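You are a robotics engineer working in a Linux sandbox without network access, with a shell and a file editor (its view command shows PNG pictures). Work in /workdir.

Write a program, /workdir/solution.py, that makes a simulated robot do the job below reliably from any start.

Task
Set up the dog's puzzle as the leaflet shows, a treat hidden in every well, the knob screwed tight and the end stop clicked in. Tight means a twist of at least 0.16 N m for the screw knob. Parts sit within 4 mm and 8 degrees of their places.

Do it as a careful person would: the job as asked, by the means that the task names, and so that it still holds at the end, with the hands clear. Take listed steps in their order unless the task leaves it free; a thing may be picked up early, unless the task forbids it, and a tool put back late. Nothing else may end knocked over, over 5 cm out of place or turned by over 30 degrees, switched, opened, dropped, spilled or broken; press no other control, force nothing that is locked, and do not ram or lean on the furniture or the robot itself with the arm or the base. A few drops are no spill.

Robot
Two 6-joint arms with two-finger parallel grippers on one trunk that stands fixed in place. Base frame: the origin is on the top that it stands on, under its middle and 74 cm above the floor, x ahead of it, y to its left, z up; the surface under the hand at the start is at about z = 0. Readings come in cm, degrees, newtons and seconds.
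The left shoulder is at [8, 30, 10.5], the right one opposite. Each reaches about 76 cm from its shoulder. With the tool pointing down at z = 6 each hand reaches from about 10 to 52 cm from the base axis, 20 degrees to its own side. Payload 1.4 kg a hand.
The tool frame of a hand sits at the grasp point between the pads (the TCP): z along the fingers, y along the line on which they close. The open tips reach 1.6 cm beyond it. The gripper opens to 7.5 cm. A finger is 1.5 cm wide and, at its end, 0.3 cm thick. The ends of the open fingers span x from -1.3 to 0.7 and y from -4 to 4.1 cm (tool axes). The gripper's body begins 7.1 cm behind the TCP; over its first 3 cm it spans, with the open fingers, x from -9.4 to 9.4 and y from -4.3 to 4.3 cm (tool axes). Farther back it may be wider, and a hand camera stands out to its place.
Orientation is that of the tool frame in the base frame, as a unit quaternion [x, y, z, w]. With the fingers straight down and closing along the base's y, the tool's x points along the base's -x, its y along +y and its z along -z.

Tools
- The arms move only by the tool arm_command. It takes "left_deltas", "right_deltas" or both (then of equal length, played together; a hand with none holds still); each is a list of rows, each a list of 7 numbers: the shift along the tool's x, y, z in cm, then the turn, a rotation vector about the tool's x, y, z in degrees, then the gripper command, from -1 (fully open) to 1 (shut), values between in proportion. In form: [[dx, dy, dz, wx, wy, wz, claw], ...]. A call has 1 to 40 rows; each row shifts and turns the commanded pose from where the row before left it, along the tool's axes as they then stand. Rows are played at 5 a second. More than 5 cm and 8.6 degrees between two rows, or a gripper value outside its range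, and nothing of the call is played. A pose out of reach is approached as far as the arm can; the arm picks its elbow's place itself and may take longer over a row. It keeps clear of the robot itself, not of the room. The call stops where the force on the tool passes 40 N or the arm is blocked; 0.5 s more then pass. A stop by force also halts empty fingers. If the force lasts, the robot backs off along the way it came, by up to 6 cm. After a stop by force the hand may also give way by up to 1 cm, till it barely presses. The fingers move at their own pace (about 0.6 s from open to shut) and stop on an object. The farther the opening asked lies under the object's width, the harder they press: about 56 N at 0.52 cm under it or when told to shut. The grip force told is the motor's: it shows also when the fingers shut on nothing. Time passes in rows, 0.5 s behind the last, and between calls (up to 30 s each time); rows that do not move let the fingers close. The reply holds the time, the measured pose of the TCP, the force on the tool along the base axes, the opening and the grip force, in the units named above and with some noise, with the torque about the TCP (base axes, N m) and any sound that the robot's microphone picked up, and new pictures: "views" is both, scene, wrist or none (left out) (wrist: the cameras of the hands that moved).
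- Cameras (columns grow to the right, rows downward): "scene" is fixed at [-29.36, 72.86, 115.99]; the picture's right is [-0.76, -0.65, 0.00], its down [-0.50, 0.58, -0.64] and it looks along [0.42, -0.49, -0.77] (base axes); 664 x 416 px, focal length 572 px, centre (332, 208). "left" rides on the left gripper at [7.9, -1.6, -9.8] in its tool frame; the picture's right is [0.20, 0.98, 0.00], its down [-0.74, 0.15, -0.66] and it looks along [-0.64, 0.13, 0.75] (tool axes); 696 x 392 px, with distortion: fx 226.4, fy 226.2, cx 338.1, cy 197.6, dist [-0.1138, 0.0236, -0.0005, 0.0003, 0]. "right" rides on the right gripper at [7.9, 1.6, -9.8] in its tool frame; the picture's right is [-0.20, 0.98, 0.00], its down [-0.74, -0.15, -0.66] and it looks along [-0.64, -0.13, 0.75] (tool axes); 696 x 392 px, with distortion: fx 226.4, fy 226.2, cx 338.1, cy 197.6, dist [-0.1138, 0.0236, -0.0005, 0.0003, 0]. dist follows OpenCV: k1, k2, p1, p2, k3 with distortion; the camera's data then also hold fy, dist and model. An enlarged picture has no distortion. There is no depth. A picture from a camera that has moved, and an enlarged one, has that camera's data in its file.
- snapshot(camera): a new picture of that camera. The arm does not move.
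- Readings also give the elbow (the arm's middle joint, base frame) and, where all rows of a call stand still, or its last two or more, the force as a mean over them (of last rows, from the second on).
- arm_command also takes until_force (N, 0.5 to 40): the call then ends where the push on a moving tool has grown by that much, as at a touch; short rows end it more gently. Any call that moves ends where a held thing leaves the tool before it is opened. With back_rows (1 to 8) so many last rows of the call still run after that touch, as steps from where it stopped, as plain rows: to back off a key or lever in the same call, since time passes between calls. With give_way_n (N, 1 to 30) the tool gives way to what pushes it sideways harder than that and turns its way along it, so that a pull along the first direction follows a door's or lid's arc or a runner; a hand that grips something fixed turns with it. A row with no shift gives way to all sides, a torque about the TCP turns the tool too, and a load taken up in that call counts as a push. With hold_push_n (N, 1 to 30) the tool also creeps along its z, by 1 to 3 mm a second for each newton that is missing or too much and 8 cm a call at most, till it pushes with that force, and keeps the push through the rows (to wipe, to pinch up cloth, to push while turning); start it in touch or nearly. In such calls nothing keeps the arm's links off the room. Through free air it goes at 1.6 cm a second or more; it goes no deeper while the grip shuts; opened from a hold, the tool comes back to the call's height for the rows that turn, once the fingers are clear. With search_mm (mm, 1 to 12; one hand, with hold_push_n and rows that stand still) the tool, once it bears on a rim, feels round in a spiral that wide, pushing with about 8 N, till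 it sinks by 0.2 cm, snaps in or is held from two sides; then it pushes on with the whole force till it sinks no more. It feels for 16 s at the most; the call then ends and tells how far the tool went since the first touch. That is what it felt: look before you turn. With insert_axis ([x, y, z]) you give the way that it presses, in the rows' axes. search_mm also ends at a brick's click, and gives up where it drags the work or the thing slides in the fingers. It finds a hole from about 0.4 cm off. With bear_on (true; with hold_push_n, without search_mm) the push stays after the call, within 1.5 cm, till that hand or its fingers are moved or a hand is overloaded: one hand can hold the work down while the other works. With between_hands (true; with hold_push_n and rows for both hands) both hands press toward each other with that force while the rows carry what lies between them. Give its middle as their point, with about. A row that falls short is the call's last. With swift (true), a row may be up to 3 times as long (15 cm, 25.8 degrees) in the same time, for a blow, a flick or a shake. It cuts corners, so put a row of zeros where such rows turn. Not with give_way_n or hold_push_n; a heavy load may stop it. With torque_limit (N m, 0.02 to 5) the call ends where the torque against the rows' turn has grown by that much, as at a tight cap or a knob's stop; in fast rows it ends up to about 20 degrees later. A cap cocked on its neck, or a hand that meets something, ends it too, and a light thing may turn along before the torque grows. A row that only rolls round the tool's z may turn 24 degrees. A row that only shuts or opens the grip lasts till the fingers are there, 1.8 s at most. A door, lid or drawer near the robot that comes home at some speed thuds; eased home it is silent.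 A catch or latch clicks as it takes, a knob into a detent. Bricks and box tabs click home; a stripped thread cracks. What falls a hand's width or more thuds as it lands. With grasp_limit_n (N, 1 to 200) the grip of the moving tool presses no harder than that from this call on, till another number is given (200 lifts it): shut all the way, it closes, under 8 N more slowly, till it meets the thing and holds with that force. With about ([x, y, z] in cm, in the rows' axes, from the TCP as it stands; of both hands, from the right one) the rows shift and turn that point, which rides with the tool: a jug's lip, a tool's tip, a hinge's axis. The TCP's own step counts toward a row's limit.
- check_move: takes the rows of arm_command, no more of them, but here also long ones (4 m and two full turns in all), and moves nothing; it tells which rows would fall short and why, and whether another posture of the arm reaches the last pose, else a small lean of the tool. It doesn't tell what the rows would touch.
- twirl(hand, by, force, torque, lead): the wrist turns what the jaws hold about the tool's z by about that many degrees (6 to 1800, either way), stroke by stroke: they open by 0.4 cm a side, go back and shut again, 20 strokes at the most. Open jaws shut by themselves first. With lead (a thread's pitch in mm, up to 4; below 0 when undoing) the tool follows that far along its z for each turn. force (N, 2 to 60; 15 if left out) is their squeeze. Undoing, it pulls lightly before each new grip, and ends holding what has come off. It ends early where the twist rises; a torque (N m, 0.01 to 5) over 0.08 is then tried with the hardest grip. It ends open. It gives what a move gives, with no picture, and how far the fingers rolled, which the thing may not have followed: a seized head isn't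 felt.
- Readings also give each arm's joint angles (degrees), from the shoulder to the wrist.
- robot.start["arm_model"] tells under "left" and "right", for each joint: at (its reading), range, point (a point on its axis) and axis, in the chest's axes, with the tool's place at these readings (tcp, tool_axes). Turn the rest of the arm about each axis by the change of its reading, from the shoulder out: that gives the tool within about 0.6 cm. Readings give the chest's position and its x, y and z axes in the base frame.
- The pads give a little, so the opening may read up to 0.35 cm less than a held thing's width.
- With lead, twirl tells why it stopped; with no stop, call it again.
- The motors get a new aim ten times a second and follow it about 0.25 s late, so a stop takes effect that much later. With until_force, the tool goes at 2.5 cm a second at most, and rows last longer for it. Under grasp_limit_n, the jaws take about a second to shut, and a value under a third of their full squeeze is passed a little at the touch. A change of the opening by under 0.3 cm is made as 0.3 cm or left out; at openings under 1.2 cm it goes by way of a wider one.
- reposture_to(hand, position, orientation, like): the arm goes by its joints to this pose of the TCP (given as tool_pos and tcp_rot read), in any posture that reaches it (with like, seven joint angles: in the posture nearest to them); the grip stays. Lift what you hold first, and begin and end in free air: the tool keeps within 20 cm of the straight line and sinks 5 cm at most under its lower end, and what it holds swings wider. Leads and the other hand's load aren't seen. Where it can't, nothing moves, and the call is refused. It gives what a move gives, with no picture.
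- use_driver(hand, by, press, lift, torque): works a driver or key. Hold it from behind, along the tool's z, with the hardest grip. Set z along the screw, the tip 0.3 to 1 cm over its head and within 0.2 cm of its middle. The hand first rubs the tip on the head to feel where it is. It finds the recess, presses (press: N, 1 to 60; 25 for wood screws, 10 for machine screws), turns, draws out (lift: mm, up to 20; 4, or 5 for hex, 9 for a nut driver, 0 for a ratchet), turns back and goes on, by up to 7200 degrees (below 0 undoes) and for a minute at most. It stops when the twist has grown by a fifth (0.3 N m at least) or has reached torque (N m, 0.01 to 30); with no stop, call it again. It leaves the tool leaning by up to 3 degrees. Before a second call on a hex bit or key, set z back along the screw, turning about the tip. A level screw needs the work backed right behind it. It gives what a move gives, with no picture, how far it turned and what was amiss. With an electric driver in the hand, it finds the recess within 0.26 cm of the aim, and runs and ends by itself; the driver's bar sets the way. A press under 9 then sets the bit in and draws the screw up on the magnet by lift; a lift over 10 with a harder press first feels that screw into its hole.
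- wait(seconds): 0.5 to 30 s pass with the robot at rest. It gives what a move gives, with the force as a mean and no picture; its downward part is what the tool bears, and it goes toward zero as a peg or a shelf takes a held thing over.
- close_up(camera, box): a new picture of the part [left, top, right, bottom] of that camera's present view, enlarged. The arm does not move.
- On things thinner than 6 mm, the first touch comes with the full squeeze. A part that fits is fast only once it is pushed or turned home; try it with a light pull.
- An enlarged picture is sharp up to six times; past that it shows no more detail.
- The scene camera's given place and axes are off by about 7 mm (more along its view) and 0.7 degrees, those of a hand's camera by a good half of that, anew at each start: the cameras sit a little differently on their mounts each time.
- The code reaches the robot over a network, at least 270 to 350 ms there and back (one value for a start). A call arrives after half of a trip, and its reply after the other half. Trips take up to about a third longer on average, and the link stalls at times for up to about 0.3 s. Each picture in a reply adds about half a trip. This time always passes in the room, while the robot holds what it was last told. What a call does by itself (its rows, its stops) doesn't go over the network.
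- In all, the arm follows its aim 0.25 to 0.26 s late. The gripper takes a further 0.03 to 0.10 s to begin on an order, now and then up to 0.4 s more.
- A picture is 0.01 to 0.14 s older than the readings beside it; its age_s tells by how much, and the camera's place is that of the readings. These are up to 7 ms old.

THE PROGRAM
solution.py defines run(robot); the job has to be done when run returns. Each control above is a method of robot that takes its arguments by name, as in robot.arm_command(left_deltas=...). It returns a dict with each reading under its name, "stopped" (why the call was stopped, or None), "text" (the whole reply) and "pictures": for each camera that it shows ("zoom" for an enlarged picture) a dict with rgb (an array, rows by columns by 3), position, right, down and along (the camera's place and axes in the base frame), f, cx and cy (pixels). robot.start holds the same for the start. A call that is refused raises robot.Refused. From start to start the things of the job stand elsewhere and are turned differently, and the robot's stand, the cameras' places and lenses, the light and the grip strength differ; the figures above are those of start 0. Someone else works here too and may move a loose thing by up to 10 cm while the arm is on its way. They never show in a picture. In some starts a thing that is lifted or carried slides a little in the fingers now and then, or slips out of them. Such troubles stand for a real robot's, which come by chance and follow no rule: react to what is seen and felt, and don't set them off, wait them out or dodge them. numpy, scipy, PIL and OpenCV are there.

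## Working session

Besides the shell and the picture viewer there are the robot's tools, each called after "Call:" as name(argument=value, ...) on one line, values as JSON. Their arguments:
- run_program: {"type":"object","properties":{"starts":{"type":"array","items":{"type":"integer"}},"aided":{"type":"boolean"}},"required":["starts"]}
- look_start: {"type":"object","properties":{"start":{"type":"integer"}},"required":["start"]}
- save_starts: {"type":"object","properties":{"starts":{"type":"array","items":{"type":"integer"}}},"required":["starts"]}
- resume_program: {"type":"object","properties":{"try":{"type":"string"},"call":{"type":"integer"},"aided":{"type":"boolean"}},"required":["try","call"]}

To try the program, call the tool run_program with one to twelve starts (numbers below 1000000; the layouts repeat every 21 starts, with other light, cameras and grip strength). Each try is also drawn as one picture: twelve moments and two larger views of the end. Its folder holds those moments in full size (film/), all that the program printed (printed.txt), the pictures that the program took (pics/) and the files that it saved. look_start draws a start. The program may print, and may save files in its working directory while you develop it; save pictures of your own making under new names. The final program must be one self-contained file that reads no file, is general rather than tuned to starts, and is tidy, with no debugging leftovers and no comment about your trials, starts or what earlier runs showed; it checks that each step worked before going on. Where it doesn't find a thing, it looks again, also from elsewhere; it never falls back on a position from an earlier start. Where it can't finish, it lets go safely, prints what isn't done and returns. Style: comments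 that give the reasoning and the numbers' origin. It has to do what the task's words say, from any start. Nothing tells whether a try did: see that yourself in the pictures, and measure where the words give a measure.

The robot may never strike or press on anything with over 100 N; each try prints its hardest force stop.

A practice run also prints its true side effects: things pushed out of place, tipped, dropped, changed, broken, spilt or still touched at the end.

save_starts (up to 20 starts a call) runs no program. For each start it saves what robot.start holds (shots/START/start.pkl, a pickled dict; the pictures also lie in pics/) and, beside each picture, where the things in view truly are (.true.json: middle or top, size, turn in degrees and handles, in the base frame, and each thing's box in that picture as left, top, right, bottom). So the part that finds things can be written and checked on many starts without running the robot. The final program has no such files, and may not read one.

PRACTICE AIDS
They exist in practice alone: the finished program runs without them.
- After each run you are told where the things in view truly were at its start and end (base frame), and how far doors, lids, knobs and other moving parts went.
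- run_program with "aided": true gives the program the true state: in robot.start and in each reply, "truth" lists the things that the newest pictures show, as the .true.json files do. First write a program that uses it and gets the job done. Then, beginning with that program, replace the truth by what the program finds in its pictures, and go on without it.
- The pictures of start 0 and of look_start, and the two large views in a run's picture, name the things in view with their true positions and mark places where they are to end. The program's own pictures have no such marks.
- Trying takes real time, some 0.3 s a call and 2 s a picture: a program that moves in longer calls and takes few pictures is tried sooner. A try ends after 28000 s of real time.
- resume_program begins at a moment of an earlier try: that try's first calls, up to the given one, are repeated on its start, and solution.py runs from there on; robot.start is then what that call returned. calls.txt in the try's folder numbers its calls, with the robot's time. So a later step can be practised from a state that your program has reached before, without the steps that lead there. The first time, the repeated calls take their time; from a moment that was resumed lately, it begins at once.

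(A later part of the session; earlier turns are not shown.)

```bash
cd /workdir; cat > tools/brief.sh <<'E'
#!/bin/bash
# brief.sh RUN [from-pattern]: the gist of a log
grep "GOAL\|DROP\|SETBACK\|  plan \|viewpoint\|RIM.*out\|END\|Traceback\|Error" /workdir/runs/$1/dbg.txt | sed -e 's/np.float64//g' -e 's/array//g' | awk '/viewpoint/{v++; next} {if(v) print "   ..." v " viewpoints"; v=0; print}' | cut -c1-${2:-150}
E
chmod +x tools/brief.sh; for s in 2 8; do echo "=== $s"; tools/brief.sh 029_start$s | awk '{k=$0; sub(/^\[[0-9 ]*\]/,"",k); if(k!=p1 && k!=p2) print; p2=p1; p1=k}' | head -150; done
```

```text
=== 2
[36 172] GOAL treat in well 1
[36 172]   plan treat [22.6 -4.4  0.4] tilt 0 ('left', 'cost 2.6 lean 0') None
[40 191]   plan treat [22.9 -4.4  0. ] tilt 0 ('left', 'cost 3.9 lean 0') None
[45 203] DROP treat in well 1 tilt 28 [23.94 -4.45  2.62]
[48 210] SETBACK dropped
[52 215]   plan treat [22.7 -9.4  0.4] tilt 0 ('left', 'cost 3.6 lean 0') None
[55 224]   plan treat [22.5 -9.4  0.4] tilt 0 ('left', 'cost 3.3 lean -0') None
[74 260] GOAL treat in well 2
[74 260]   plan treat [27.9 -9.5  0.4] tilt 0 ('left', 'cost 3.2 lean 12') None
[77 268]   plan treat [27.9 -9.4  0.4] tilt 0 ('left', 'cost 2.8 lean 12') None
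[85 284] DROP treat in well 2 tilt 18 [28.72 -9.27  3.93]
[88 291] SETBACK dropped
[92 296]   plan treat [ 22.4 -14.2   0.4] tilt 0 ('left', 'cost 3.1 lean 0') None
[95 305]   plan treat [ 22.4 -14.2   0.4] tilt 0 ('left', 'cost 3.3 lean 0') None
[98 311]   plan treat [ 22.5 -14.2   0.4] tilt 0 ('left', 'cost 2.7 lean -0') None
[117 345] GOAL red stopper
[117 345]   plan red stopper [11.7 -9.6  0. ] tilt 0 ('left', 'cost 1.0 lean 12') None
[120 356]   plan red stopper [11.7 -9.6 -0. ] tilt 0 ('left', 'cost 0.6 lean 12') None
[140 392] GOAL green stopper
[140 392]   plan green stopper [44.7  6.6  0. ] tilt 0 ('left', 'cost 0.7 lean 12') None
[143 399]   plan green stopper [44.9  6.3 -0. ] tilt 0 ('left', 'cost 0.7 lean 12') None
[151 415] DROP green stopper tilt 21 [46.25  5.91  4.3 ]
[154 420] SETBACK dropped
   ...1 viewpoints
[160 428]   plan green stopper [49.3  1.8  2.8] tilt 117 ('right', 'cost 51.1 lean 28') (([ 35.5, -35.5]), 117)
[164 447]   plan green stopper [49.3  1.5  2.7] tilt 116 ('right', 'cost 51.0 lean 28') (([ 35.5, -35.5]), 117)
[178 478]   plan green stopper [ 35.6 -35.5   2.9] tilt 117 ('right', 'cost 6.1 lean -24') (([ 35. , -28.5]), 37)
[181 483]   plan green stopper [ 35.5 -35.7   2.8] tilt 115 ('right', 'cost 5.9 lean -20') (([13., -1.]), 37)
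[193 515]   plan green stopper [13.  -0.8  1.2] tilt 36 ('left', 'cost 1.5 lean 36') None
[197 531]   plan green stopper [12.3 -2.2 -0. ] tilt 0 ('left', 'cost 2.7 lean 0') None
[200 538]   plan green stopper [12.4 -2.4 -0. ] tilt 0 ('left', 'cost 0.3 lean 0') None
[219 572] GOAL yellow stopper
[219 572]   plan yellow stopper [ 44.5 -26.8   0. ] tilt 0 ('right', 'cost 1.2 lean 12') None
[223 588]   plan yellow stopper [ 44.6 -27.4  -0. ] tilt 0 ('right', 'cost 0.8 lean 12') None
[230 601] DROP yellow stopper tilt 17 [ 45.78 -27.77   3.39]
[233 606] SETBACK dropped
   ...1 viewpoints
[239 615]   plan yellow stopper [ 52.3 -28.6   0. ] tilt 0 ('right', 'cost 1.3 lean 12') None
[242 621]   plan yellow stopper [ 50.3 -27.8   2.8] tilt 116 ('right', 'cost 48.9 lean 8') (([ 35.5, -35.5]), 117)
[255 655]   plan yellow stopper [ 35.4 -35.6   3. ] tilt 117 ('right', 'cost 6.5 lean -24') (([ 36. , -30.5]), 37)
[258 660]   plan yellow stopper [ 35.  -35.6   2.8] tilt 115 ('right', 'cost 6.1 lean -20') (([ 36. , -30.5]), 37)
[270 687]   plan yellow stopper [ 36.3 -30.5   1.2] tilt 36 ('right', 'cost 3.5 lean -6') None
[273 692]   plan yellow stopper [ 34.6 -30.5   0. ] tilt 0 ('right', 'cost 8.9 lean 12') None
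[276 698]   plan yellow stopper [ 34.7 -30.5  -0. ] tilt 0 ('right', 'cost 6.8 lean 12') None
[295 732] GOAL blue slide
[295 732]   plan blue slide [26.6 63.  -0. ] tilt 0 ('left', 'cost 1.5 lean 0') None
[299 747]   plan blue slide [26.6 62.8  0. ] tilt 0 ('left', 'cost 1.0 lean -0') None
[304 758] DROP blue slide tilt 3 [26.14 62.75  5.1 ]
[307 763] SETBACK dropped
   ...1 viewpoints
[313 773]   plan blue slide [26.3 62.6 -0. ] tilt 0 ('left', 'cost 0.9 lean 0') None
[316 777]   plan blue slide [26.3 62.7 -0. ] tilt 0 ('left', 'cost 0.6 lean 0') None
[339 825] GOAL orange slide
[339 825]   plan orange slide [37.8 58.6 -0. ] tilt 0 ('left', 'cost 1.1 lean 12') None
[342 833]   plan orange slide [37.6 58.5 -0. ] tilt 0 ('left', 'cost 1.0 lean 12') None
[349 846] DROP orange slide tilt 11 [36.87 58.64  4.95]
[352 852] SETBACK dropped
   ...1 viewpoints
[358 860]   plan orange slide [36.9 58.8 -0. ] tilt 0 ('left', 'cost 0.9 lean 12') None
[361 864]   plan orange slide [36.9 58.7 -0. ] tilt 0 ('left', 'cost 1.1 lean 12') None
[385 908] GOAL end stop
[385 908]   plan end stop [29.5 51.5  0. ] tilt 0 ('left', 'cost 0.8 lean 0') None
[388 916]   plan end stop [29.5 51.5 -0. ] tilt 0 ('left', 'cost 0.8 lean 0') None
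[394 928] DROP end stop tilt 3 [29.16 51.84  4.06]
[397 933] SETBACK dropped
   ...1 viewpoints
[403 941]   plan end stop [25.6 50.6  2.7] tilt 120 ('left', 'cost 44.8 lean 48') (([31. , 53.5]), 39)
[406 948] SETBACK it isn't what it seemed
   ...1 viewpoints
[411 962]   plan end stop [25.6 50.7  2.7] tilt 120 ('left', 'cost 44.9 lean 4') (([32.5, 50.5]), 120)
[425 996]   plan end stop [32.6 50.5  2.6] tilt 120 ('left', 'cost 44.9 lean 4') (([32.5, 50.5]), 120)
[428 1000]   plan end stop [32.5 50.4  2.7] tilt 120 ('left', 'cost 44.9 lean 4') (([32.5, 50.5]), 120)
[454 1052]   plan end stop [32.6 50.4  2.7] tilt 120 ('left', 'cost 44.9 lean 4') (([32.5, 50.5]), 120)
[457 1056]   plan end stop [32.5 50.5  2.7] tilt 121 ('left', 'cost 44.9 lean 4') (([13.5,  1. ]), 120)
[463 1075] SETBACK it doesn't show in the fingers
[468 1084]   plan end stop [13.4  1.   2.7] tilt 120 ('left', 'cost 42.4 lean 48') (([27.5, 51. ]), 39)
[471 1091]   plan end stop [13.4  1.3  2.6] tilt 119 ('left', 'cost 42.4 lean 48') (([27.5, 51. ]), 39)
[484 1130]   plan end stop [27.5 51.1  0.7] tilt 39 ('left', 'cost 3.6 lean 24') None
[487 1134]   plan end stop [27.  51.2  0.5] tilt 44 ('left', 'cost 5.6 lean -22') None
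[490 1149]   plan end stop [27.4 51.3  0.6] tilt 39 ('left', 'cost 7.6 lean 24') None
[493 1160]   plan end stop [27.4 51.3  0.4] tilt 40 ('left', 'cost 3.5 lean 25') None
[514 1203] GOAL spacer ring
[514 1203]   plan spacer ring [46.  16.2  2. ] tilt 0 ('left', 'cost 1.6 lean 12') None
[517 1213]   plan spacer ring [45.9 16.2  2. ] tilt 0 ('left', 'cost 1.2 lean 12') None
[523 1224] DROP spacer ring tilt 2 [45.67 16.22  5.3 ]
[526 1229] SETBACK dropped
   ...1 viewpoints
[532 1238]   plan spacer ring [46.3 16.3  2. ] tilt 0 ('left', 'cost 1.9 lean 0') None
[535 1247]   plan spacer ring [46.3 16.1  2. ] tilt 0 ('left', 'cost 1.5 lean 0') None
[542 1261] SETBACK it doesn't show in the fingers
[550 1278]   plan spacer ring [27.4 50.9  0.5] tilt 0 ('left', 'cost 0.7 lean 0') None
[553 1280]   plan spacer ring [27.4 51.1  0. ] tilt 0 ('left', 'cost 0.7 lean 0') None
[573 1311] GOAL disc
[573 1311]   plan disc [11.7 57.3  0. ] tilt 0 ('left', 'cost 2.0 lean 0') None
[576 1319]   plan disc [11.7 57.3  0. ] tilt 0 ('left', 'cost 2.0 lean -0') None
[582 1330] DROP disc tilt 0 [11.75 56.82  4.05]
[585 1336] SETBACK dropped
   ...1 viewpoints
[591 1345]   plan disc [11.9 56.3  0. ] tilt 0 ('left', 'cost 4.0 lean 0') None
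[594 1351]   plan disc [11.8 57.   0. ] tilt 0 ('left', 'cost 4.8 lean -0') None
[612 1383] GOAL screw knob
[612 1383]   plan screw knob [11.2 18.3  0. ] tilt 0 ('left', 'cost 1.0 lean 0') None
[615 1391]   plan screw knob [11.2 18.2 -0. ] tilt 0 ('left', 'cost 1.9 lean 0') None
[620 1403] DROP screw knob tilt 29 [10.48 18.43  4.86]
[623 1409] SETBACK dropped
[627 1414]   plan screw knob [54.2 -3.1  1.5] tilt 90 None None
[627 1414] SETBACK no hand can take it to its place
[630 1418]   plan screw knob [ 8.8 38.   0. ] tilt 0 None None
[633 1423]   plan screw knob [  7.9 -21.5   1.5] tilt 90 ('right', 'cost 13.7 lean -32') (([ 36. , -30.5]), 15)
[635 1436] SETBACK row 25 (row 25: the arm would meet the robot's body; short by 1.4 cm and 4.0 degrees)
[637 1443] SETBACK row 17 (row 17: the arm would meet the robot's body; short by 0.5 cm and 5.0 degrees)
[639 1449] SETBACK row 10 (row 10: the arm would meet the robot's body; short by 0.6 cm and 2.0 degrees)
[640 1452] SETBACK there is no way for the arm
[644 1460]   plan screw knob [  7.9 -21.5   1.5] tilt 90 ('right', 'cost 16.6 lean -32') (([ 36. , -30.5]), 15)
[648 1468]   plan screw knob [  7.9 -21.5   1.5] tilt 90 ('right', 'cost 19.7 lean -32') (([ 36. , -30.5]), 15)
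[652 1477]   plan screw knob [  7.9 -21.5   1.5] tilt 90 ('right', 'cost 22.6 lean -32') (([ 36. , -30.5]), 15)
[656 1486]   plan screw knob [  7.9 -21.5   1.5] tilt 90 ('right', 'cost 25.7 lean -32') (([ 36. , -30.5]), 15)
[660 1494]   plan screw knob [  7.9 -21.5   1.5] tilt 90 ('right', 'cost 28.6 lean -32') (([ 36. , -30.5]), 15)
[664 1503]   plan screw knob [  7.9 -21.5   1.5] tilt 90 ('right', 'cost 31.6 lean -32') (([ 36. , -30.5]), 15)
[665 1511] SETBACK row 33 (row 33: the arm would meet the robot's body; short by 0.5 cm and 2.0 degrees)
[666 1514] SETBACK there is no way for the arm
[670 1522]   plan screw knob [  7.9 -21.5   1.5] tilt 90 ('right', 'cost 34.6 lean -32') (([ 36. , -30.5]), 15)
[674 1530]   plan screw knob [  7.9 -21.5   1.5] tilt 90 ('right', 'cost 37.6 lean -32') (([ 36. , -30.5]), 15)
[678 1538]   plan screw knob [  7.9 -21.5   1.5] tilt 90 ('right', 'cost 40.6 lean -32') (([ 36. , -30.5]), 15)
[682 1547]   plan screw knob [  7.9 -21.5   1.5] tilt 90 ('right', 'cost 43.7 lean -32') (([ 36. , -30.5]), 15)
[686 1556]   plan screw knob [  7.9 -21.5   1.5] tilt 90 ('right', 'cost 46.6 lean -32') (([ 36. , -30.5]), 15)
[690 1564]   plan screw knob [  7.9 -21.5   1.5] tilt 90 ('right', 'cost 49.6 lean -32') (([ 36. , -30.5]), 15)
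[691 1569] SETBACK screw knob: there is no way for the arm
[694 1573] GOAL locking peg
[694 1573]   plan locking peg [43.4 39.2  0. ] tilt 0 ('left', 'cost 1.1 lean 0') None
[698 1583]   plan locking peg [43.1 39.2 -0. ] tilt 0 ('left', 'cost 1.0 lean 0') None
[704 1594] DROP locking peg tilt 1 [43.16 38.82  4.18]
[707 1599] SETBACK dropped
   ...1 viewpoints
[713 1609]   plan locking peg [43.2 39.   0.9] tilt 90 ('left', 'cost 14.0 lean 40') (([24., 54.]), 0)
[716 1617]   plan locking peg [43.2 39.   0.9] tilt 89 ('left', 'cost 10.1 lean 40') (([24., 54.]), 0)
[729 1645]   plan locking peg [24.1 54.1  0.2] tilt 0 ('left', 'cost 0.7 lean -0') None
[732 1652]   plan locking peg [23.9 54.1 -0. ] tilt 0 ('left', 'cost 0.3 lean 0') None
[754 1692] END cpu 257
=== 8
[35 173] GOAL treat in well 1
[35 173]   plan treat [ 24.9 -39.7   0.4] tilt 0 ('right', 'cost 1.8 lean 0') None
[38 180]   plan treat [ 24.7 -39.8   0.4] tilt 0 ('right', 'cost 1.5 lean -0') None
[43 192] DROP treat in well 1 tilt 27 [ 25.59 -39.5    3.91]
[46 198] SETBACK dropped
[50 204]   plan treat [ 19.8 -45.2   0.4] tilt 0 ('right', 'cost 2.0 lean 0') None
[53 207]   plan treat [ 19.8 -45.2   0.4] tilt 0 ('right', 'cost 1.7 lean -0') None
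[70 237] GOAL treat in well 2
[70 237]   plan treat [ 19.3 -40.3   0.4] tilt 0 ('right', 'cost 0.8 lean 0') None
[73 245]   plan treat [ 19.4 -40.2   0.4] tilt 0 ('right', 'cost 0.7 lean -0') None
[78 258] DROP treat in well 2 tilt 15 [ 19.03 -40.21   3.32]
[81 264] SETBACK dropped
[85 269]   plan treat [ 20.4 -50.    0.4] tilt 0 ('right', 'cost 1.3 lean 0') None
[88 272]   plan treat [ 20.3 -50.    0.4] tilt 0 ('right', 'cost 1.0 lean -0') None
[105 303] GOAL red stopper
[105 303]   plan red stopper [ 34.9 -66.9  -0. ] tilt 0 ('right', 'cost 1.1 lean 12') None
[108 314]   plan red stopper [ 35.3 -67.1  -0. ] tilt 0 ('right', 'cost 0.8 lean 12') None
[127 348] GOAL green stopper
[127 348]   plan green stopper [ 47.1 -49.4  -0. ] tilt 0 ('right', 'cost 1.0 lean 12') None
[129 356] SETBACK it isn't where it was
[132 361]   plan green stopper [ 45.2 -41.6   0. ] tilt 0 ('right', 'cost 0.7 lean 12') None
[135 364]   plan green stopper [ 45.2 -41.6  -0. ] tilt 0 ('right', 'cost 0.7 lean 12') None
[141 376] DROP green stopper tilt 18 [ 46.17 -40.92   4.01]
[144 381] SETBACK dropped
   ...1 viewpoints
[150 390]   plan green stopper [ 53.3 -44.4   2.8] tilt 117 None None
[150 390] SETBACK no hand can take it to its place
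   ...1 viewpoints
[155 397]   plan green stopper [ 53.2 -44.5   2.8] tilt 117 None None
[155 397] SETBACK no hand can take it to its place
   ...1 viewpoints
[160 404]   plan green stopper [ 53.3 -44.5   2.8] tilt 117 None None
[160 404] SETBACK no hand can take it to its place
   ...1 viewpoints
[165 411]   plan green stopper [ 53.2 -44.5   2.8] tilt 117 None None
[165 411] SETBACK no hand can take it to its place
   ...1 viewpoints
[170 421]   plan green stopper [ 53.4 -44.5   2.8] tilt 117 None None
[170 421] SETBACK no hand can take it to its place
   ...1 viewpoints
[175 432]   plan green stopper [ 53.3 -44.5   2.8] tilt 117 None None
[175 432] SETBACK no hand can take it to its place
   ...1 viewpoints
[180 442]   plan green stopper [ 53.4 -44.5   2.8] tilt 117 None None
[180 442] SETBACK no hand can take it to its place
   ...1 viewpoints
[185 452]   plan green stopper [ 53.3 -44.5   2.8] tilt 117 None None
[185 452] SETBACK no hand can take it to its place
   ...1 viewpoints
[190 462]   plan green stopper [ 53.4 -44.6   2.8] tilt 117 None None
[190 462] SETBACK no hand can take it to its place
   ...1 viewpoints
[195 472]   plan green stopper [ 53.3 -44.5   2.8] tilt 117 None None
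[195 472] SETBACK no hand can take it to its place
   ...1 viewpoints
[200 482]   plan green stopper [ 53.4 -44.5   2.8] tilt 117 None None
[200 482] SETBACK no hand can take it to its place
   ...1 viewpoints
[205 493]   plan green stopper [ 53.3 -44.5   2.8] tilt 117 None None
[205 493] SETBACK no hand can take it to its place
   ...1 viewpoints
[210 503]   plan green stopper [ 53.4 -44.5   2.8] tilt 117 None None
[210 503] SETBACK no hand can take it to its place
   ...1 viewpoints
[215 514]   plan green stopper [ 53.3 -44.5   2.8] tilt 117 None None
[215 514] SETBACK no hand can take it to its place
[215 514] SETBACK green stopper: no hand can take it to its place
[218 519] GOAL yellow stopper
[218 519]   plan yellow stopper [  5.6 -44.6   0. ] tilt 0 ('right', 'cost 0.7 lean 0') None
[221 525]   plan yellow stopper [  5.5 -44.5  -0. ] tilt 0 ('right', 'cost 0.3 lean 0') None
[227 537] DROP yellow stopper tilt 15 [  6.23 -43.84   3.89]
[230 542] SETBACK dropped
   ...1 viewpoints
[236 552]   plan yellow stopper [  5.2 -43.9   0. ] tilt 0 ('right', 'cost 0.5 lean 0') None
[239 558]   plan yellow stopper [  5.2 -43.9  -0. ] tilt 0 ('right', 'cost 0.5 lean 0') None
[256 591] GOAL blue slide
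[256 591]   plan blue slide [48.2 14.7 -0. ] tilt 0 ('left', 'cost 6.9 lean 39') None
[260 607]   plan blue slide [48.1 14.8 -0.1] tilt 0 ('left', 'cost 6.9 lean 39') None
[266 621] DROP blue slide tilt 19 [49.01 15.51  4.12]
[269 626] SETBACK dropped
   ...1 viewpoints
[275 635]   plan blue slide [49.5 15.5 -0. ] tilt 0 ('left', 'cost 3.9 lean 12') (([11.5,  6. ]), 0)
[289 665]   plan blue slide [11.5  5.9  0.1] tilt 0 ('right', 'cost 0.6 lean 0') None
[293 682]   plan blue slide [11.5  5.9 -0. ] tilt 0 ('right', 'cost 0.2 lean 0') None
[316 728] GOAL orange slide
[316 728]   plan orange slide [42.4 24.2 -0. ] tilt 0 ('left', 'cost 6.0 lean 39') None
[320 744]   plan orange slide [41.9 24.1 -0.1] tilt 0 ('left', 'cost 7.0 lean 39') None
[327 758] DROP orange slide tilt 27 [42.98 24.62  3.96]
[330 764] SETBACK dropped
   ...1 viewpoints
[336 773]   plan orange slide [43.9 25.6 -0. ] tilt 0 ('left', 'cost 7.9 lean 39') None
[339 779]   plan orange slide [43.9 25.6 -0. ] tilt 0 ('left', 'cost 5.8 lean -0') (([12. , -2.5]), 0)
[342 788]   plan orange slide [43.9 25.6 -0. ] tilt 0 ('left', 'cost 3.5 lean -0') (([12. , -2.5]), 0)
[353 813]   plan orange slide [12.  -2.5  0.1] tilt 0 ('right', 'cost 0.7 lean 0') None
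[357 829]   plan orange slide [12.  -2.4  0. ] tilt 0 ('right', 'cost 0.3 lean 0') None
[380 875] GOAL end stop
[380 875]   plan end stop [  8.7 -11.    0. ] tilt 0 ('right', 'cost 1.1 lean 0') None
[383 882]   plan end stop [  8.7 -11.1  -0. ] tilt 0 ('right', 'cost 0.7 lean -0') None
[388 895] DROP end stop tilt 27 [  7.66 -12.59   4.34]
[391 900] SETBACK dropped
   ...6 viewpoints
[411 962]   plan end stop [12.5 -3.9  2.7] tilt 120 ('right', 'cost 42.3 lean 48') (([ 34.5, -40. ]), 39)
[414 975]   plan end stop [12.3 -4.1  2.6] tilt 120 ('right', 'cost 42.1 lean 48') (([ 34.5, -40. ]), 39)
[415 991] SETBACK row 1 (row 1: the arm would meet the robot's body; short by 0.5 cm and 1.0 degrees)
[418 995]   plan end stop [12.3 -4.1  2.6] tilt 120 ('right', 'cost 44.9 lean 4') (([ 34.5, -40. ]), 120)
[421 1005]   plan end stop [12.3 -4.1  2.6] tilt 121 ('right', 'cost 44.9 lean 4') (([ 34.5, -40. ]), 120)
[433 1040]   plan end stop [ 34.3 -40.    2.6] tilt 120 ('right', 'cost 44.9 lean 4') (([ 34.5, -40. ]), 120)
[436 1044]   plan end stop [ 34.  -40.3   2.7] tilt 122 ('right', 'cost 44.9 lean 4') (([ 34.5, -40. ]), 120)
[448 1070]   plan end stop [ 34.5 -40.    2.7] tilt 120 ('right', 'cost 44.9 lean 4') (([ 34.5, -40. ]), 120)
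[451 1075]   plan end stop [ 34.4 -40.    2.7] tilt 121 ('right', 'cost 44.9 lean 4') (([ 34.5, -40. ]), 120)
[465 1104]   plan end stop [ 34.5 -39.9   2.7] tilt 121 ('right', 'cost 44.9 lean 4') (([ 34.5, -40. ]), 120)
[476 1130]   plan end stop [ 34.5 -39.9   2.7] tilt 120 ('right', 'cost 44.9 lean 4') (([ 34.5, -40. ]), 120)
[479 1134]   plan end stop [ 34.4 -39.9   2.7] tilt 122 ('right', 'cost 44.9 lean 4') (([ 34.5, -40. ]), 120)
[490 1160]   plan end stop [ 34.6 -40.    2.7] tilt 120 ('right', 'cost 44.9 lean 4') (([ 34.5, -40. ]), 120)
[493 1164]   plan end stop [ 34.5 -39.9   2.7] tilt 121 ('right', 'cost 44.9 lean 4') (([ 34.5, -40. ]), 120)
[522 1225]   plan end stop [ 34.5 -39.9   2.7] tilt 122 ('right', 'cost 44.9 lean 4') (([ 34.5, -40. ]), 120)
[533 1249]   plan end stop [ 34.6 -39.9   2.7] tilt 120 ('right', 'cost 44.9 lean 4') (([ 34.5, -40. ]), 120)
[536 1254]   plan end stop [ 34.5 -39.8   2.7] tilt 121 ('right', 'cost 44.9 lean 4') (([ 34.5, -40. ]), 120)
[547 1279]   plan end stop [ 34.5 -39.9   2.7] tilt 120 ('right', 'cost 44.9 lean 4') (([ 34.5, -40. ]), 120)
[550 1284]   plan end stop [ 34.5 -39.9   2.7] tilt 122 ('right', 'cost 44.9 lean 4') (([ 34.5, -40. ]), 120)
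[561 1308]   plan end stop [ 34.6 -40.    2.7] tilt 120 ('right', 'cost 44.9 lean 4') (([ 34.5, -40. ]), 120)
[575 1337]   plan end stop [ 34.5 -40.    2.7] tilt 120 ('right', 'cost 44.9 lean 4') (([ 34.5, -40. ]), 120)
[578 1342]   plan end stop [ 34.4 -39.9   2.7] tilt 121 ('right', 'cost 44.9 lean 4') (([ 34.5, -40. ]), 120)
[603 1395]   plan end stop [ 34.6 -40.1   2.7] tilt 120 ('right', 'cost 44.9 lean 4') (([ 34.5, -40. ]), 120)
[606 1400]   plan end stop [ 34.5 -40.    2.7] tilt 121 ('right', 'cost 44.9 lean 4') (([ 34.5, -40. ]), 120)
[617 1424] SETBACK end stop: it is not seen in its place
[620 1428] GOAL spacer ring
[620 1428]   plan spacer ring [ 43.3 -18.8   2. ] tilt 0 ('right', 'cost 1.8 lean 0') None
[623 1433]   plan spacer ring [ 43.3 -18.8   2. ] tilt 0 ('right', 'cost 1.3 lean 0') None
[629 1448] DROP spacer ring tilt 26 [ 43.06 -17.81   4.43]
[632 1453] SETBACK dropped
   ...1 viewpoints
[638 1464]   plan spacer ring [ 43.2 -18.    2. ] tilt 0 ('right', 'cost 1.9 lean 12') None
[641 1469] SETBACK it isn't what it seemed
   ...1 viewpoints
[646 1480]   plan spacer ring [ 43.2 -18.2   2. ] tilt 0 ('right', 'cost 2.0 lean 0') None
[649 1487]   plan spacer ring [ 42.9 -17.4   3.1] tilt 0 ('right', 'cost 2.0 lean 0') None
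[654 1501] SETBACK it isn't between the fingers
   ...1 viewpoints
[660 1510]   plan spacer ring [ 43.2 -18.2   2. ] tilt 0 ('right', 'cost 2.6 lean 0') None
[662 1522] SETBACK it isn't where it was
   ...1 viewpoints
[667 1538]   plan spacer ring [ 43.2 -18.3   2. ] tilt 0 ('right', 'cost 3.3 lean 22') None
[669 1547] SETBACK it isn't where it was
   ...1 viewpoints
[674 1558]   plan spacer ring [ 43.2 -18.2   2. ] tilt 0 ('right', 'cost 3.6 lean 22') None
[676 1565] SETBACK it isn't where it was
   ...1 viewpoints
[681 1576]   plan spacer ring [ 43.3 -18.    2. ] tilt 0 ('right', 'cost 4.0 lean 22') None
[684 1584] SETBACK it isn't what it seemed
```

```bash
cd /workdir; u() { awk '{k=$0; sub(/^\[[0-9 ]*\]/,"",k); if(k!=p1 && k!=p2) print; p2=p1; p1=k}'; }; echo == 8; tools/brief.sh 029_start8 130 | awk '/^\[684/{f=1} f' | grep -v "viewpoints" | u | head -60; echo == 5;  tools/brief.sh 029_start5 130 | grep -v viewpoints | awk '/GOAL green/{f=1} f' | u | awk '/DROP/{n=0} {n++; if(n<14 || /GOAL/) print}' | head -120
```

```text
== 8
[684 1584] SETBACK it isn't what it seemed
[693 1610]   plan spacer ring [ 43.2 -18.1   2. ] tilt 0 ('right', 'cost 4.7 lean 0') None
[705 1645]   plan spacer ring [ 43.2 -18.1   2. ] tilt 0 ('right', 'cost 4.9 lean 12') None
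[713 1661]   plan spacer ring [ 43.3 -18.    2. ] tilt 0 ('right', 'cost 4.9 lean 22') None
[721 1684]   plan spacer ring [ 43.3 -18.    2. ] tilt 0 ('right', 'cost 5.4 lean 0') None
[724 1692]   plan spacer ring [ 42.9 -17.4   3.1] tilt 0 ('right', 'cost 5.1 lean 0') None
[728 1706] SETBACK it isn't between the fingers
[738 1732]   plan spacer ring [ 43.2 -18.1   2. ] tilt 0 ('right', 'cost 5.6 lean 0') None
[740 1740] SETBACK it isn't where it was
[749 1770]   plan spacer ring [ 43.3 -18.1   2. ] tilt 0 ('right', 'cost 5.6 lean -15') None
[752 1780]   plan spacer ring [ 43. -18.   2.] tilt 0 ('right', 'cost 5.7 lean -15') None
[771 1815] GOAL disc
[771 1815]   plan disc [20.8 18.7  0. ] tilt 0 ('left', 'cost 3.2 lean 12') None
[775 1835]   plan disc [20.7 18.3  0. ] tilt 0 ('left', 'cost 5.3 lean -0') None
[780 1846] DROP disc tilt 0 [20.75 18.28  4.31]
[783 1852] SETBACK dropped
[789 1862]   plan disc [20.8 18.3  0. ] tilt 0 ('left', 'cost 3.8 lean 12') None
[792 1871]   plan disc [20.8 18.2  0. ] tilt 0 ('left', 'cost 4.5 lean 12') None
[813 1908] GOAL screw knob
[813 1908]   plan screw knob [ 44.7 -25.1   0. ] tilt 0 ('right', 'cost 3.1 lean 0') None
[817 1927]   plan screw knob [ 44.7 -25.2  -0. ] tilt 0 ('right', 'cost 3.2 lean -0') None
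[823 1943] DROP screw knob tilt 15 [ 44.69 -24.56   3.49]
[826 1950] SETBACK dropped
[832 1960]   plan screw knob [ 44.2 -24.9   0. ] tilt 0 ('right', 'cost 2.4 lean 0') None
[835 1967]   plan screw knob [ 44.3 -24.9  -0. ] tilt 0 ('right', 'cost 2.6 lean 0') None
[941 2291] GOAL locking peg
[941 2291]   plan locking peg [43.4  5.7  0. ] tilt 0 ('left', 'cost 1.3 lean 12') None
[945 2308]   plan locking peg [43.4  5.7 -0. ] tilt 0 ('left', 'cost 0.9 lean 12') None
[952 2321] DROP locking peg tilt 19 [44.62  4.49  4.12]
[955 2326] SETBACK dropped
[961 2335]   plan locking peg [44.5  4.7  0.9] tilt 90 ('right', 'cost 10.7 lean -32') (([11.5, -0.5]), 0)
[966 2358]   plan locking peg [44.4  4.7  0.9] tilt 91 ('left', 'cost 6.8 lean 44') (([35.5, 24.5]), 0)
[971 2382]   plan locking peg [44.3  4.7  0.9] tilt 90 ('left', 'cost 6.7 lean 44') (([35.5, 24.5]), 0)
[982 2410]   plan locking peg [35.5 24.5  0. ] tilt 0 ('left', 'cost 1.3 lean 12') None
[984 2416] SETBACK it isn't where it was
[987 2421]   plan locking peg [32.3 14.4  0.9] tilt 90 ('left', 'cost 4.3 lean -36') (([33.5, 18. ]), 0)
[990 2429]   plan locking peg [32.1 14.3  0.9] tilt 92 ('left', 'cost 4.5 lean -36') (([33.5, 18. ]), 0)
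[1002 2458]   plan locking peg [33.7 17.9  0. ] tilt 0 ('left', 'cost 1.3 lean 12') None
[1005 2462]   plan locking peg [33.5 17.9 -0. ] tilt 0 ('left', 'cost 0.9 lean 12') None
[1027 2507] END cpu 445
== 5
[128 340] GOAL green stopper
[128 340]   plan green stopper [ 45.1 -25.1   0. ] tilt 0 ('right', 'cost 9.5 lean 30') None
[131 348]   plan green stopper [ 45.2 -25.2  -0. ] tilt 0 ('right', 'cost 9.0 lean 30') None
[138 361] DROP green stopper tilt 7 [ 44.86 -25.03   4.28]
[141 366] SETBACK dropped
[147 376]   plan green stopper [ 41.2 -25.4   0. ] tilt 0 ('right', 'cost 9.8 lean 30') None
[150 382]   plan green stopper [ 41.  -25.2  -0. ] tilt 0 ('right', 'cost 9.4 lean 30') None
[176 431] GOAL yellow stopper
[176 431]   plan yellow stopper [ 36.9 -35.3   0. ] tilt 0 ('right', 'cost 5.1 lean 12') (([ 7.5, -9. ]), 0)
[179 439]   plan yellow stopper [ 37.  -35.4  -0. ] tilt 0 ('right', 'cost 4.7 lean 12') (([ 7.5, -9. ]), 0)
[185 453] DROP yellow stopper tilt 8 [ 36.28 -35.48   3.37]
[188 458] SETBACK dropped
[194 467]   plan yellow stopper [ 33.3 -35.3   0. ] tilt 0 ('right', 'cost 5.2 lean 12') (([ 7.5, -9. ]), 0)
[197 476]   plan yellow stopper [ 33.3 -35.4  -0. ] tilt 0 ('right', 'cost 4.8 lean 12') (([ 7.5, -9. ]), 0)
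[208 501]   plan yellow stopper [ 7.4 -9.   0. ] tilt 0 ('left', 'cost 1.4 lean -0') None
[212 518]   plan yellow stopper [ 7.4 -9.   0. ] tilt 0 ('left', 'cost 1.0 lean 0') None
[232 556] GOAL blue slide
[232 556]   plan blue slide [39.4 29.4 -0. ] tilt 0 ('left', 'cost 0.5 lean 0') None
[235 562]   plan blue slide [39.4 29.5 -0. ] tilt 0 ('left', 'cost 0.5 lean 0') None
[240 574] DROP blue slide tilt 8 [38.91 29.11  4.55]
[243 579] SETBACK dropped
[249 587]   plan blue slide [39. 29. -0.] tilt 0 ('left', 'cost 0.6 lean 0') None
[252 592]   plan blue slide [39.1 29.  -0. ] tilt 0 ('left', 'cost 0.3 lean -0') None
[277 637] GOAL orange slide
[279 643]   plan orange slide [57.  34.8 -0. ] tilt 0 ('left', 'cost 1.9 lean 22') None
[282 648]   plan orange slide [56.8 34.8  0. ] tilt 0 ('left', 'cost 1.9 lean 22') None
[290 664] DROP orange slide tilt 12 [57.6  34.44  3.62]
[293 669] SETBACK dropped
[301 680]   plan orange slide [57.7 34.9 -0. ] tilt 0 ('left', 'cost 2.6 lean 22') None
[304 685]   plan orange slide [57.8 34.9 -0. ] tilt 0 ('left', 'cost 2.2 lean 22') None
[307 690]   plan orange slide [57.8 34.8 -0. ] tilt 0 ('left', 'cost 2.2 lean 22') None
[337 742] GOAL end stop
[337 742]   plan end stop [49.9 32.5 -0. ] tilt 0 ('left', 'cost 1.3 lean 12') None
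[340 748]   plan end stop [49.9 32.5 -0. ] tilt 0 ('left', 'cost 1.1 lean 12') None
[345 759] DROP end stop tilt 1 [50.03 32.42  3.04]
[348 764] SETBACK dropped
[354 773]   plan end stop [55.6 31.7  0.4] tilt 39 ('left', 'cost 5.3 lean 16') (([15., 55.]), 8)
[356 782] SETBACK it isn't where it was
[359 788]   plan end stop [59.1 31.3  0.4] tilt 39 ('left', 'cost 43.2 lean 44') (([15., 55.]), 39)
[362 794] SETBACK it isn't what it seemed
[434 1034]   plan end stop [ 28.2 -32.3   0. ] tilt 0 ('right', 'cost 6.1 lean 39') None
[515 1289] SETBACK it isn't to be seen
[614 1589]   plan end stop [  7.5 -36.5   2.7] tilt 120 None None
[614 1589] SETBACK no hand can take it to its place
[643 1673]   plan end stop [ 28.3 -32.4   0. ] tilt 0 ('right', 'cost 6.5 lean 39') None
[646 1678] SETBACK it isn't what it seemed
[661 1725]   plan end stop [ 28.  -32.3   0. ] tilt 0 ('right', 'cost 7.7 lean 39') None
[795 2134] GOAL spacer ring
[805 2160] DROP spacer ring tilt 9 [44.18 10.1   4.18]
[808 2166] SETBACK dropped
[814 2175]   plan spacer ring [44.1  9.9  2. ] tilt 0 ('left', 'cost 1.4 lean 12') None
[817 2180]   plan spacer ring [44.   9.8  2. ] tilt 0 ('left', 'cost 1.2 lean 12') None
[842 2219] GOAL disc
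[842 2219]   plan disc [27.1 47.   0. ] tilt 0 ('left', 'cost 2.7 lean 0') None
[845 2230]   plan disc [27.2 46.9 -0. ] tilt 0 ('left', 'cost 3.3 lean -0') None
[850 2240] DROP disc tilt 1 [27.13 47.01  4.3 ]
[853 2246] SETBACK dropped
[859 2256]   plan disc [27.2 47.   0. ] tilt 0 ('left', 'cost 2.9 lean 0') None
[862 2260]   plan disc [27.2 47.  -0. ] tilt 0 ('left', 'cost 2.6 lean 0') None
[885 2298] GOAL screw knob
[885 2298]   plan screw knob [42.7 -6.4  0. ] tilt 0 ('right', 'cost 3.1 lean 0') None
[889 2317]   plan screw knob [42.6 -6.4 -0. ] tilt 0 ('right', 'cost 3.1 lean 0') None
[892 2324]   plan screw knob [42.6 -6.4 -0. ] tilt 0 ('right', 'cost 2.6 lean 0') None
[897 2336] DROP screw knob tilt 15 [42.18 -5.8   2.68]
[900 2343] SETBACK dropped
[904 2348]   plan screw knob [63.3 22.3  0. ] tilt 0 ('left', 'cost 7.2 lean 30') (([12., 55.]), 0)
[908 2362] SETBACK it isn't what it seemed
[911 2374]   plan screw knob [63.7 30.6  0. ] tilt 0 ('left', 'cost 7.2 lean 30') (([12., 55.]), 0)
[922 2406]   plan screw knob [40.6 -2.8  0. ] tilt 0 ('left', 'cost 2.6 lean 0') None
[926 2422]   plan screw knob [41.3 -2.3 -0. ] tilt 0 ('left', 'cost 4.4 lean 0') None
[929 2429]   plan screw knob [41.3 -2.3 -0. ] tilt 0 ('left', 'cost 2.2 lean -0') None
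[1043 2773] GOAL locking peg
[1043 2773]   plan locking peg [38.9 19.9 -0. ] tilt 0 ('left', 'cost 1.2 lean 0') None
[1046 2779]   plan locking peg [38.9 19.9 -0. ] tilt 0 ('left', 'cost 1.1 lean 0') None
[1052 2791] DROP locking peg tilt 0 [38.66 19.79  3.85]
[1055 2796] SETBACK dropped
[1061 2804]   plan locking peg [38.6 19.8 -0. ] tilt 0 ('left', 'cost 1.5 lean 12') None
[1064 2808]   plan locking peg [38.7 19.7 -0. ] tilt 0 ('left', 'cost 1.0 lean 12') None
[1085 2849] END cpu 458
```

```bash
cd /workdir; u() { awk '{k=$0; sub(/^\[[0-9 ]*\]/,"",k); if(k!=p1 && k!=p2) print; p2=p1; p1=k}'; }; echo == 0;  tools/brief.sh 029_start0 130 | awk '/GOAL green/{f=1} f' | u | awk '/DROP/{n=0} {n++; if(n<12 || /GOAL/) print}' | head -110
```

```text
== 0
[133 346] GOAL green stopper
[133 346]   plan green stopper [ 42.4 -47.1   0. ] tilt 0 ('right', 'cost 0.9 lean 0') None
[137 360]   plan green stopper [ 42.4 -47.3   0. ] tilt 0 ('right', 'cost 0.9 lean 0') None
[144 374] DROP green stopper tilt 14 [ 42.67 -46.03   4.24]
[147 379] SETBACK dropped
   ...1 viewpoints
[153 388]   plan green stopper [ 42.6 -45.5   0. ] tilt 0 ('right', 'cost 0.8 lean 12') None
[156 392]   plan green stopper [ 42.7 -45.5  -0. ] tilt 0 ('right', 'cost 0.6 lean 12') None
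[173 423] GOAL yellow stopper
[173 423]   plan yellow stopper [ 44.9 -31.7   0. ] tilt 0 ('right', 'cost 0.8 lean 0') None
[176 431]   plan yellow stopper [ 44.8 -31.8   0. ] tilt 0 ('right', 'cost 0.4 lean 0') None
[182 444] DROP yellow stopper tilt 19 [ 45.98 -31.73   4.57]
[185 449] SETBACK dropped
   ...1 viewpoints
[191 458]   plan yellow stopper [ 55.1 -31.1   0. ] tilt 0 ('right', 'cost 1.3 lean 12') None
[194 465]   plan yellow stopper [ 53.3 -31.8   2.8] tilt 116 ('right', 'cost 49.2 lean 12') (([ 30., -48.]), 117)
[208 498]   plan yellow stopper [ 30.  -48.1   2.8] tilt 117 ('right', 'cost 6.5 lean -24') (([ 30., -48.]), 37)
[211 502]   plan yellow stopper [ 30.2 -48.1   2.8] tilt 116 ('right', 'cost 6.2 lean -20') (([ 30., -48.]), 37)
[223 532]   plan yellow stopper [ 30.1 -48.2   1.1] tilt 36 ('right', 'cost 3.6 lean -6') None
[226 538]   plan yellow stopper [ 28.9 -47.8   0. ] tilt 0 ('right', 'cost 0.8 lean 0') None
[229 543]   plan yellow stopper [ 29.1 -47.8  -0. ] tilt 0 ('right', 'cost 0.3 lean 0') None
[247 575] GOAL blue slide
[259 605] DROP blue slide tilt 2 [53.06 31.41  4.7 ]
[262 610] SETBACK dropped
   ...1 viewpoints
[268 619]   plan blue slide [53.  31.2 -0. ] tilt 0 ('left', 'cost 1.8 lean 12') None
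[271 628]   plan blue slide [52.9 31.  -0. ] tilt 0 ('left', 'cost 1.7 lean 12') None
[300 694] GOAL orange slide
[300 694]   plan orange slide [45.5 46.7 -0. ] tilt 0 ('left', 'cost 1.1 lean 12') None
[304 710]   plan orange slide [45.3 46.5 -0. ] tilt 0 ('left', 'cost 0.9 lean 12') None
[309 721] DROP orange slide tilt 18 [46.09 46.46  3.72]
[312 726] SETBACK dropped
   ...1 viewpoints
[318 736]   plan orange slide [46.9 46.4 -0. ] tilt 0 ('left', 'cost 1.3 lean 12') None
[321 740]   plan orange slide [46.7 46.3 -0. ] tilt 0 ('left', 'cost 1.0 lean 12') None
[353 808] GOAL end stop
[353 808]   plan end stop [10.2 12.  -0. ] tilt 0 ('right', 'cost 1.4 lean 0') None
[356 816]   plan end stop [10.2 11.9 -0. ] tilt 0 ('right', 'cost 1.5 lean 0') None
[361 829] DROP end stop tilt 16 [11.16 11.69  3.08]
[364 833] SETBACK dropped
[368 839]   plan end stop [ 25.5 -37.4   0. ] tilt 0 ('right', 'cost 0.9 lean 12') None
[371 845] SETBACK it isn't what it seemed
[374 856]   plan end stop [ 35.6 -21.   -0. ] tilt 0 ('right', 'cost 0.8 lean 0') None
   ...12 viewpoints
[408 953]   plan end stop [15.  11.7  0.4] tilt 39 ('right', 'cost 6.5 lean 12') (([ 24., -54.]), 0)
[411 967]   plan end stop [17.3 11.   2.6] tilt 123 None None
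   ...1 viewpoints
[413 981] SETBACK no hand can take it to its place
[416 987]   plan end stop [15.  11.6  0.4] tilt 39 ('right', 'cost 6.6 lean 8') (([ 30., -48.]), 0)
[455 1079] GOAL spacer ring
[464 1109] DROP spacer ring tilt 17 [46.34 -4.85  6.14]
[467 1115] SETBACK dropped
[471 1121]   plan spacer ring [49.6 -9.2  2. ] tilt 0 ('right', 'cost 4.2 lean 30') None
[475 1135] SETBACK it isn't what it seemed
   ...36 viewpoints
[569 1448] SETBACK it isn't to be seen
   ...37 viewpoints
[1810 5648] SETBACK spacer ring: it isn't to be seen
[1813 5653] GOAL disc
[1813 5653]   plan disc [21.7 35.   0. ] tilt 0 ('left', 'cost 3.1 lean 0') None
[1816 5659]   plan disc [21.7 35.   0. ] tilt 0 ('left', 'cost 2.9 lean -0') None
[1822 5670] DROP disc tilt 0 [21.61 35.    3.12]
[1825 5676] SETBACK dropped
   ...1 viewpoints
[1831 5687]   plan disc [21.5 34.8  0. ] tilt 0 ('left', 'cost 4.1 lean -15') None
[1834 5692]   plan disc [21.5 34.8  0. ] tilt 0 ('left', 'cost 3.7 lean -15') None
[1855 5731] GOAL screw knob
[1855 5731]   plan screw knob [ 42.8 -12.5   0. ] tilt 0 ('right', 'cost 4.4 lean 0') (([12.,  0.]), 0)
[1859 5746]   plan screw knob [ 42.8 -12.6  -0. ] tilt 0 ('right', 'cost 7.0 lean -0') (([12.,  0.]), 0)
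[1866 5762] DROP screw knob tilt 23 [ 43.58 -13.17   4.22]
[1869 5768] SETBACK dropped
   ...1 viewpoints
[1875 5776]   plan screw knob [ 49.2 -14.    0. ] tilt 0 ('right', 'cost 9.1 lean 39') (([11., -5.]), 0)
[1878 5782]   plan screw knob [ 49.  -13.9   0.1] tilt 0 ('right', 'cost 8.7 lean 39') (([11., -5.]), 0)
[1884 5798] SETBACK row 19 (row 19: the arm would meet the robot's body; short by 0.4 cm and 0.0 degrees)
[1892 5814]   plan screw knob [11.  -4.9  0.1] tilt 0 ('left', 'cost 1.1 lean 0') None
[1897 5832]   plan screw knob [10.8 -5.8  0.1] tilt 0 ('left', 'cost 0.6 lean -0') None
[1929 5885]     RIM screw knob 7.9 missed 5 [-0.03 -0.02] [0.19 0.2 ] [0.05 0.04] [ 0.07 -0.07] [-0.09  0.08] out [-0.09  0.08]
[1955 5922]     RIM screw knob 7.9 missed 10 [-0.15 -0.14] [ 0.27 -0.  ] [ 0.18 -0.03] [ 0.1  -0.15] [0.07 0.28] out [0.07 0.28]
[1978 5954]     RIM screw knob 7.9 missed 15 [-0.21  0.08] [ 0.04 -0.16] [-0.01  0.19] [-0.21 -0.24] [-0.16 -0.  ] out [-0.16 -0. 
[3449 8153] GOAL locking peg
[3457 8168] DROP locking peg tilt 11 [40.09 24.03  3.51]
[3460 8172] SETBACK dropped
   ...1 viewpoints
[3466 8181]   plan locking peg [41.5 24.3  0.9] tilt 90 ('left', 'cost 44.3 lean 8') (([24., 54.]), 90)
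[3469 8187]   plan locking peg [41.7 24.4  1.3] tilt 96 ('left', 'cost 44.9 lean 12') (([36., 30.]), 90)
[3483 8216]   plan locking peg [36.1 30.   0.9] tilt 90 ('left', 'cost 7.8 lean 40') (([24., 54.]), 0)
[3487 8230]   plan locking peg [36.1 30.   0.9] tilt 89 ('left', 'cost 5.8 lean -32') (([36., 30.]), 0)
[3491 8244]   plan locking peg [36.  30.2  0.9] tilt 94 ('left', 'cost 8.8 lean 44') (([30., 48.]), 0)
[3495 8258]   plan locking peg [36.  30.2  0.9] tilt 90 ('left', 'cost 6.2 lean -32') (([36., 30.]), 0)
[3499 8274]   plan locking peg [36.  30.1  0.9] tilt 89 ('left', 'cost 7.7 lean 40') (([30., 48.]), 0)
[3503 8289] SETBACK it won't stay put
```

```bash
cd /workdir; grep -h -B6 -A3 "SAID.*stopped in" runs/029_start2/dbg.txt runs/029_start8/dbg.txt | grep -v "stroke\|torque grew" | cut -c1-200 | head -60; cat tmp/t39.py
```

```text
[106 332]     blend [ 0.   -0.03 -0.09 -0.    0.49  0.05] surprise 10.8
[109 337]     align [-0.03  0.01  0.06]
[110 339]     sink to 2.40 got 2.26 off [-0.13 -0.05] F [ 1. -0.  2.] gap 1.85
[110 339]     RIM treat 3.3 missed 0 IN [ 0.06 -0.13]
[111 340]     sink to 2.26 got 2.13 off [-0.01  0.01] F [ 0. -1.  2.] gap 1.85
[111 340]     release at [-13.86  -2.43   2.13] [ 0. -1.  2.]
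[113 342]     SAID {'stopped': 'stopped in row 1 (left hand): the force on the tool passed its limit at 40 N (the readings are from after the stop); the commanded pose is now the measured one', 'stopp
[114 344]     grip (2.25,) gap 2.25 force 0.0
[116 345]     update 162/162 surprise 4.2 [-0.04 -0.06 -0.02 -0.07  0.05 -0.03]
[117 345]     see_board None
--
[95 290]     blend [ 0.16 -0.02 -0.04 -0.03 -0.42  0.22] surprise 11.5
[97 294]     align [ 0.01 -0.05 -0.15]
[98 296]     sink to 2.40 got 2.45 off [-0.05 -0.02] F [-0. -1.  1.] gap 1.84
[98 296]     RIM treat 3.3 missed 0 IN [ 0.02 -0.05]
[99 297]     sink to 1.82 got 1.99 off [-0.01 -0.03] F [ 1. -0.  1.] gap 1.84
[99 297]     release at [-13.83  -2.38   1.99] [ 1. -0.  1.]
[101 300]     SAID {'stopped': 'stopped in row 2 (right hand): the force on the tool passed its limit at 40 N (the readings are from after the stop); the commanded pose is now the measured one', 'stop
[102 301]     grip (2.24,) gap 2.35 force 0.1
[104 303]     update 189/189 surprise 0.7 [-0.    0.02  0.02  0.01 -0.04  0.  ]
[105 303]     see_board None
--
[897 2199]     align [ 0.02  0.02 -0.03]
[898 2201]     grip (0, 15) gap 3.13 force 13.5
[901 2220]     grip (4.05,) gap 4.02 force 0.0
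[906 2233]     align [-0.06  0.01  0.05]
[907 2235]     grip (0, 15) gap 3.12 force 13.4
[909 2245]     grip (4.05,) gap 4.0 force 0.1
from rerun import *
from t27 import why
job=job_at('022_start34',571); w=job.world; pl=job.planner
job.done.pop(GOALS[8]); w.placed=list(job.done.values()); w.loose=[]
part=STOPPERS['red']; arm=job.arms[0]; print(arm.link.low,arm.link.high)
for yaw in (-90,0,90):
  thing=Thing(part,pose(rz(yaw),[36,30,0])@part.resting(rx(117))); h=w.heights(thing)
  spots=list(itertools.islice(pl.free_spots(thing,[arm]),3)); print(yaw,spots)
  for height,width in part.holds:
    tips=hand_skin(width+.4,0)[0]
    for side in (90,270):
      out=[]
      for lean in range(-48,56,4):
        T = upright(apply(thing.pose, [0, 0, height]), yaw_of(thing.pose) + side, lean) @ shift(*-PADS)
        T = shift(z=max(thing.footing[2, 3] + .25 - apply(T, tips)[:, 2].min(), 0)) @ T
        descent = np.vstack([apply(shift(z=z) @ T, tips) for z in (-0.1, 0.5, 1, 2)])
        c=pl.cost(arm,T,width+SLACK,h,rise_over(thing,T)); hit=any(inside(descent, piece).any() for piece in thing.pieces())
        grasp=inv(thing.pose)@T; l2=180-lean_of(pose(rx(37))@grasp)
        if l2<62: out.append('%d:%.0f%s>%.0f:%.0f'%(lean,c,'X'*hit,l2,pl.resting_place(arm,thing,grasp,width+1,rx(37),spots)[0]))
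      print('  ',height,side,' '.join(out))
```

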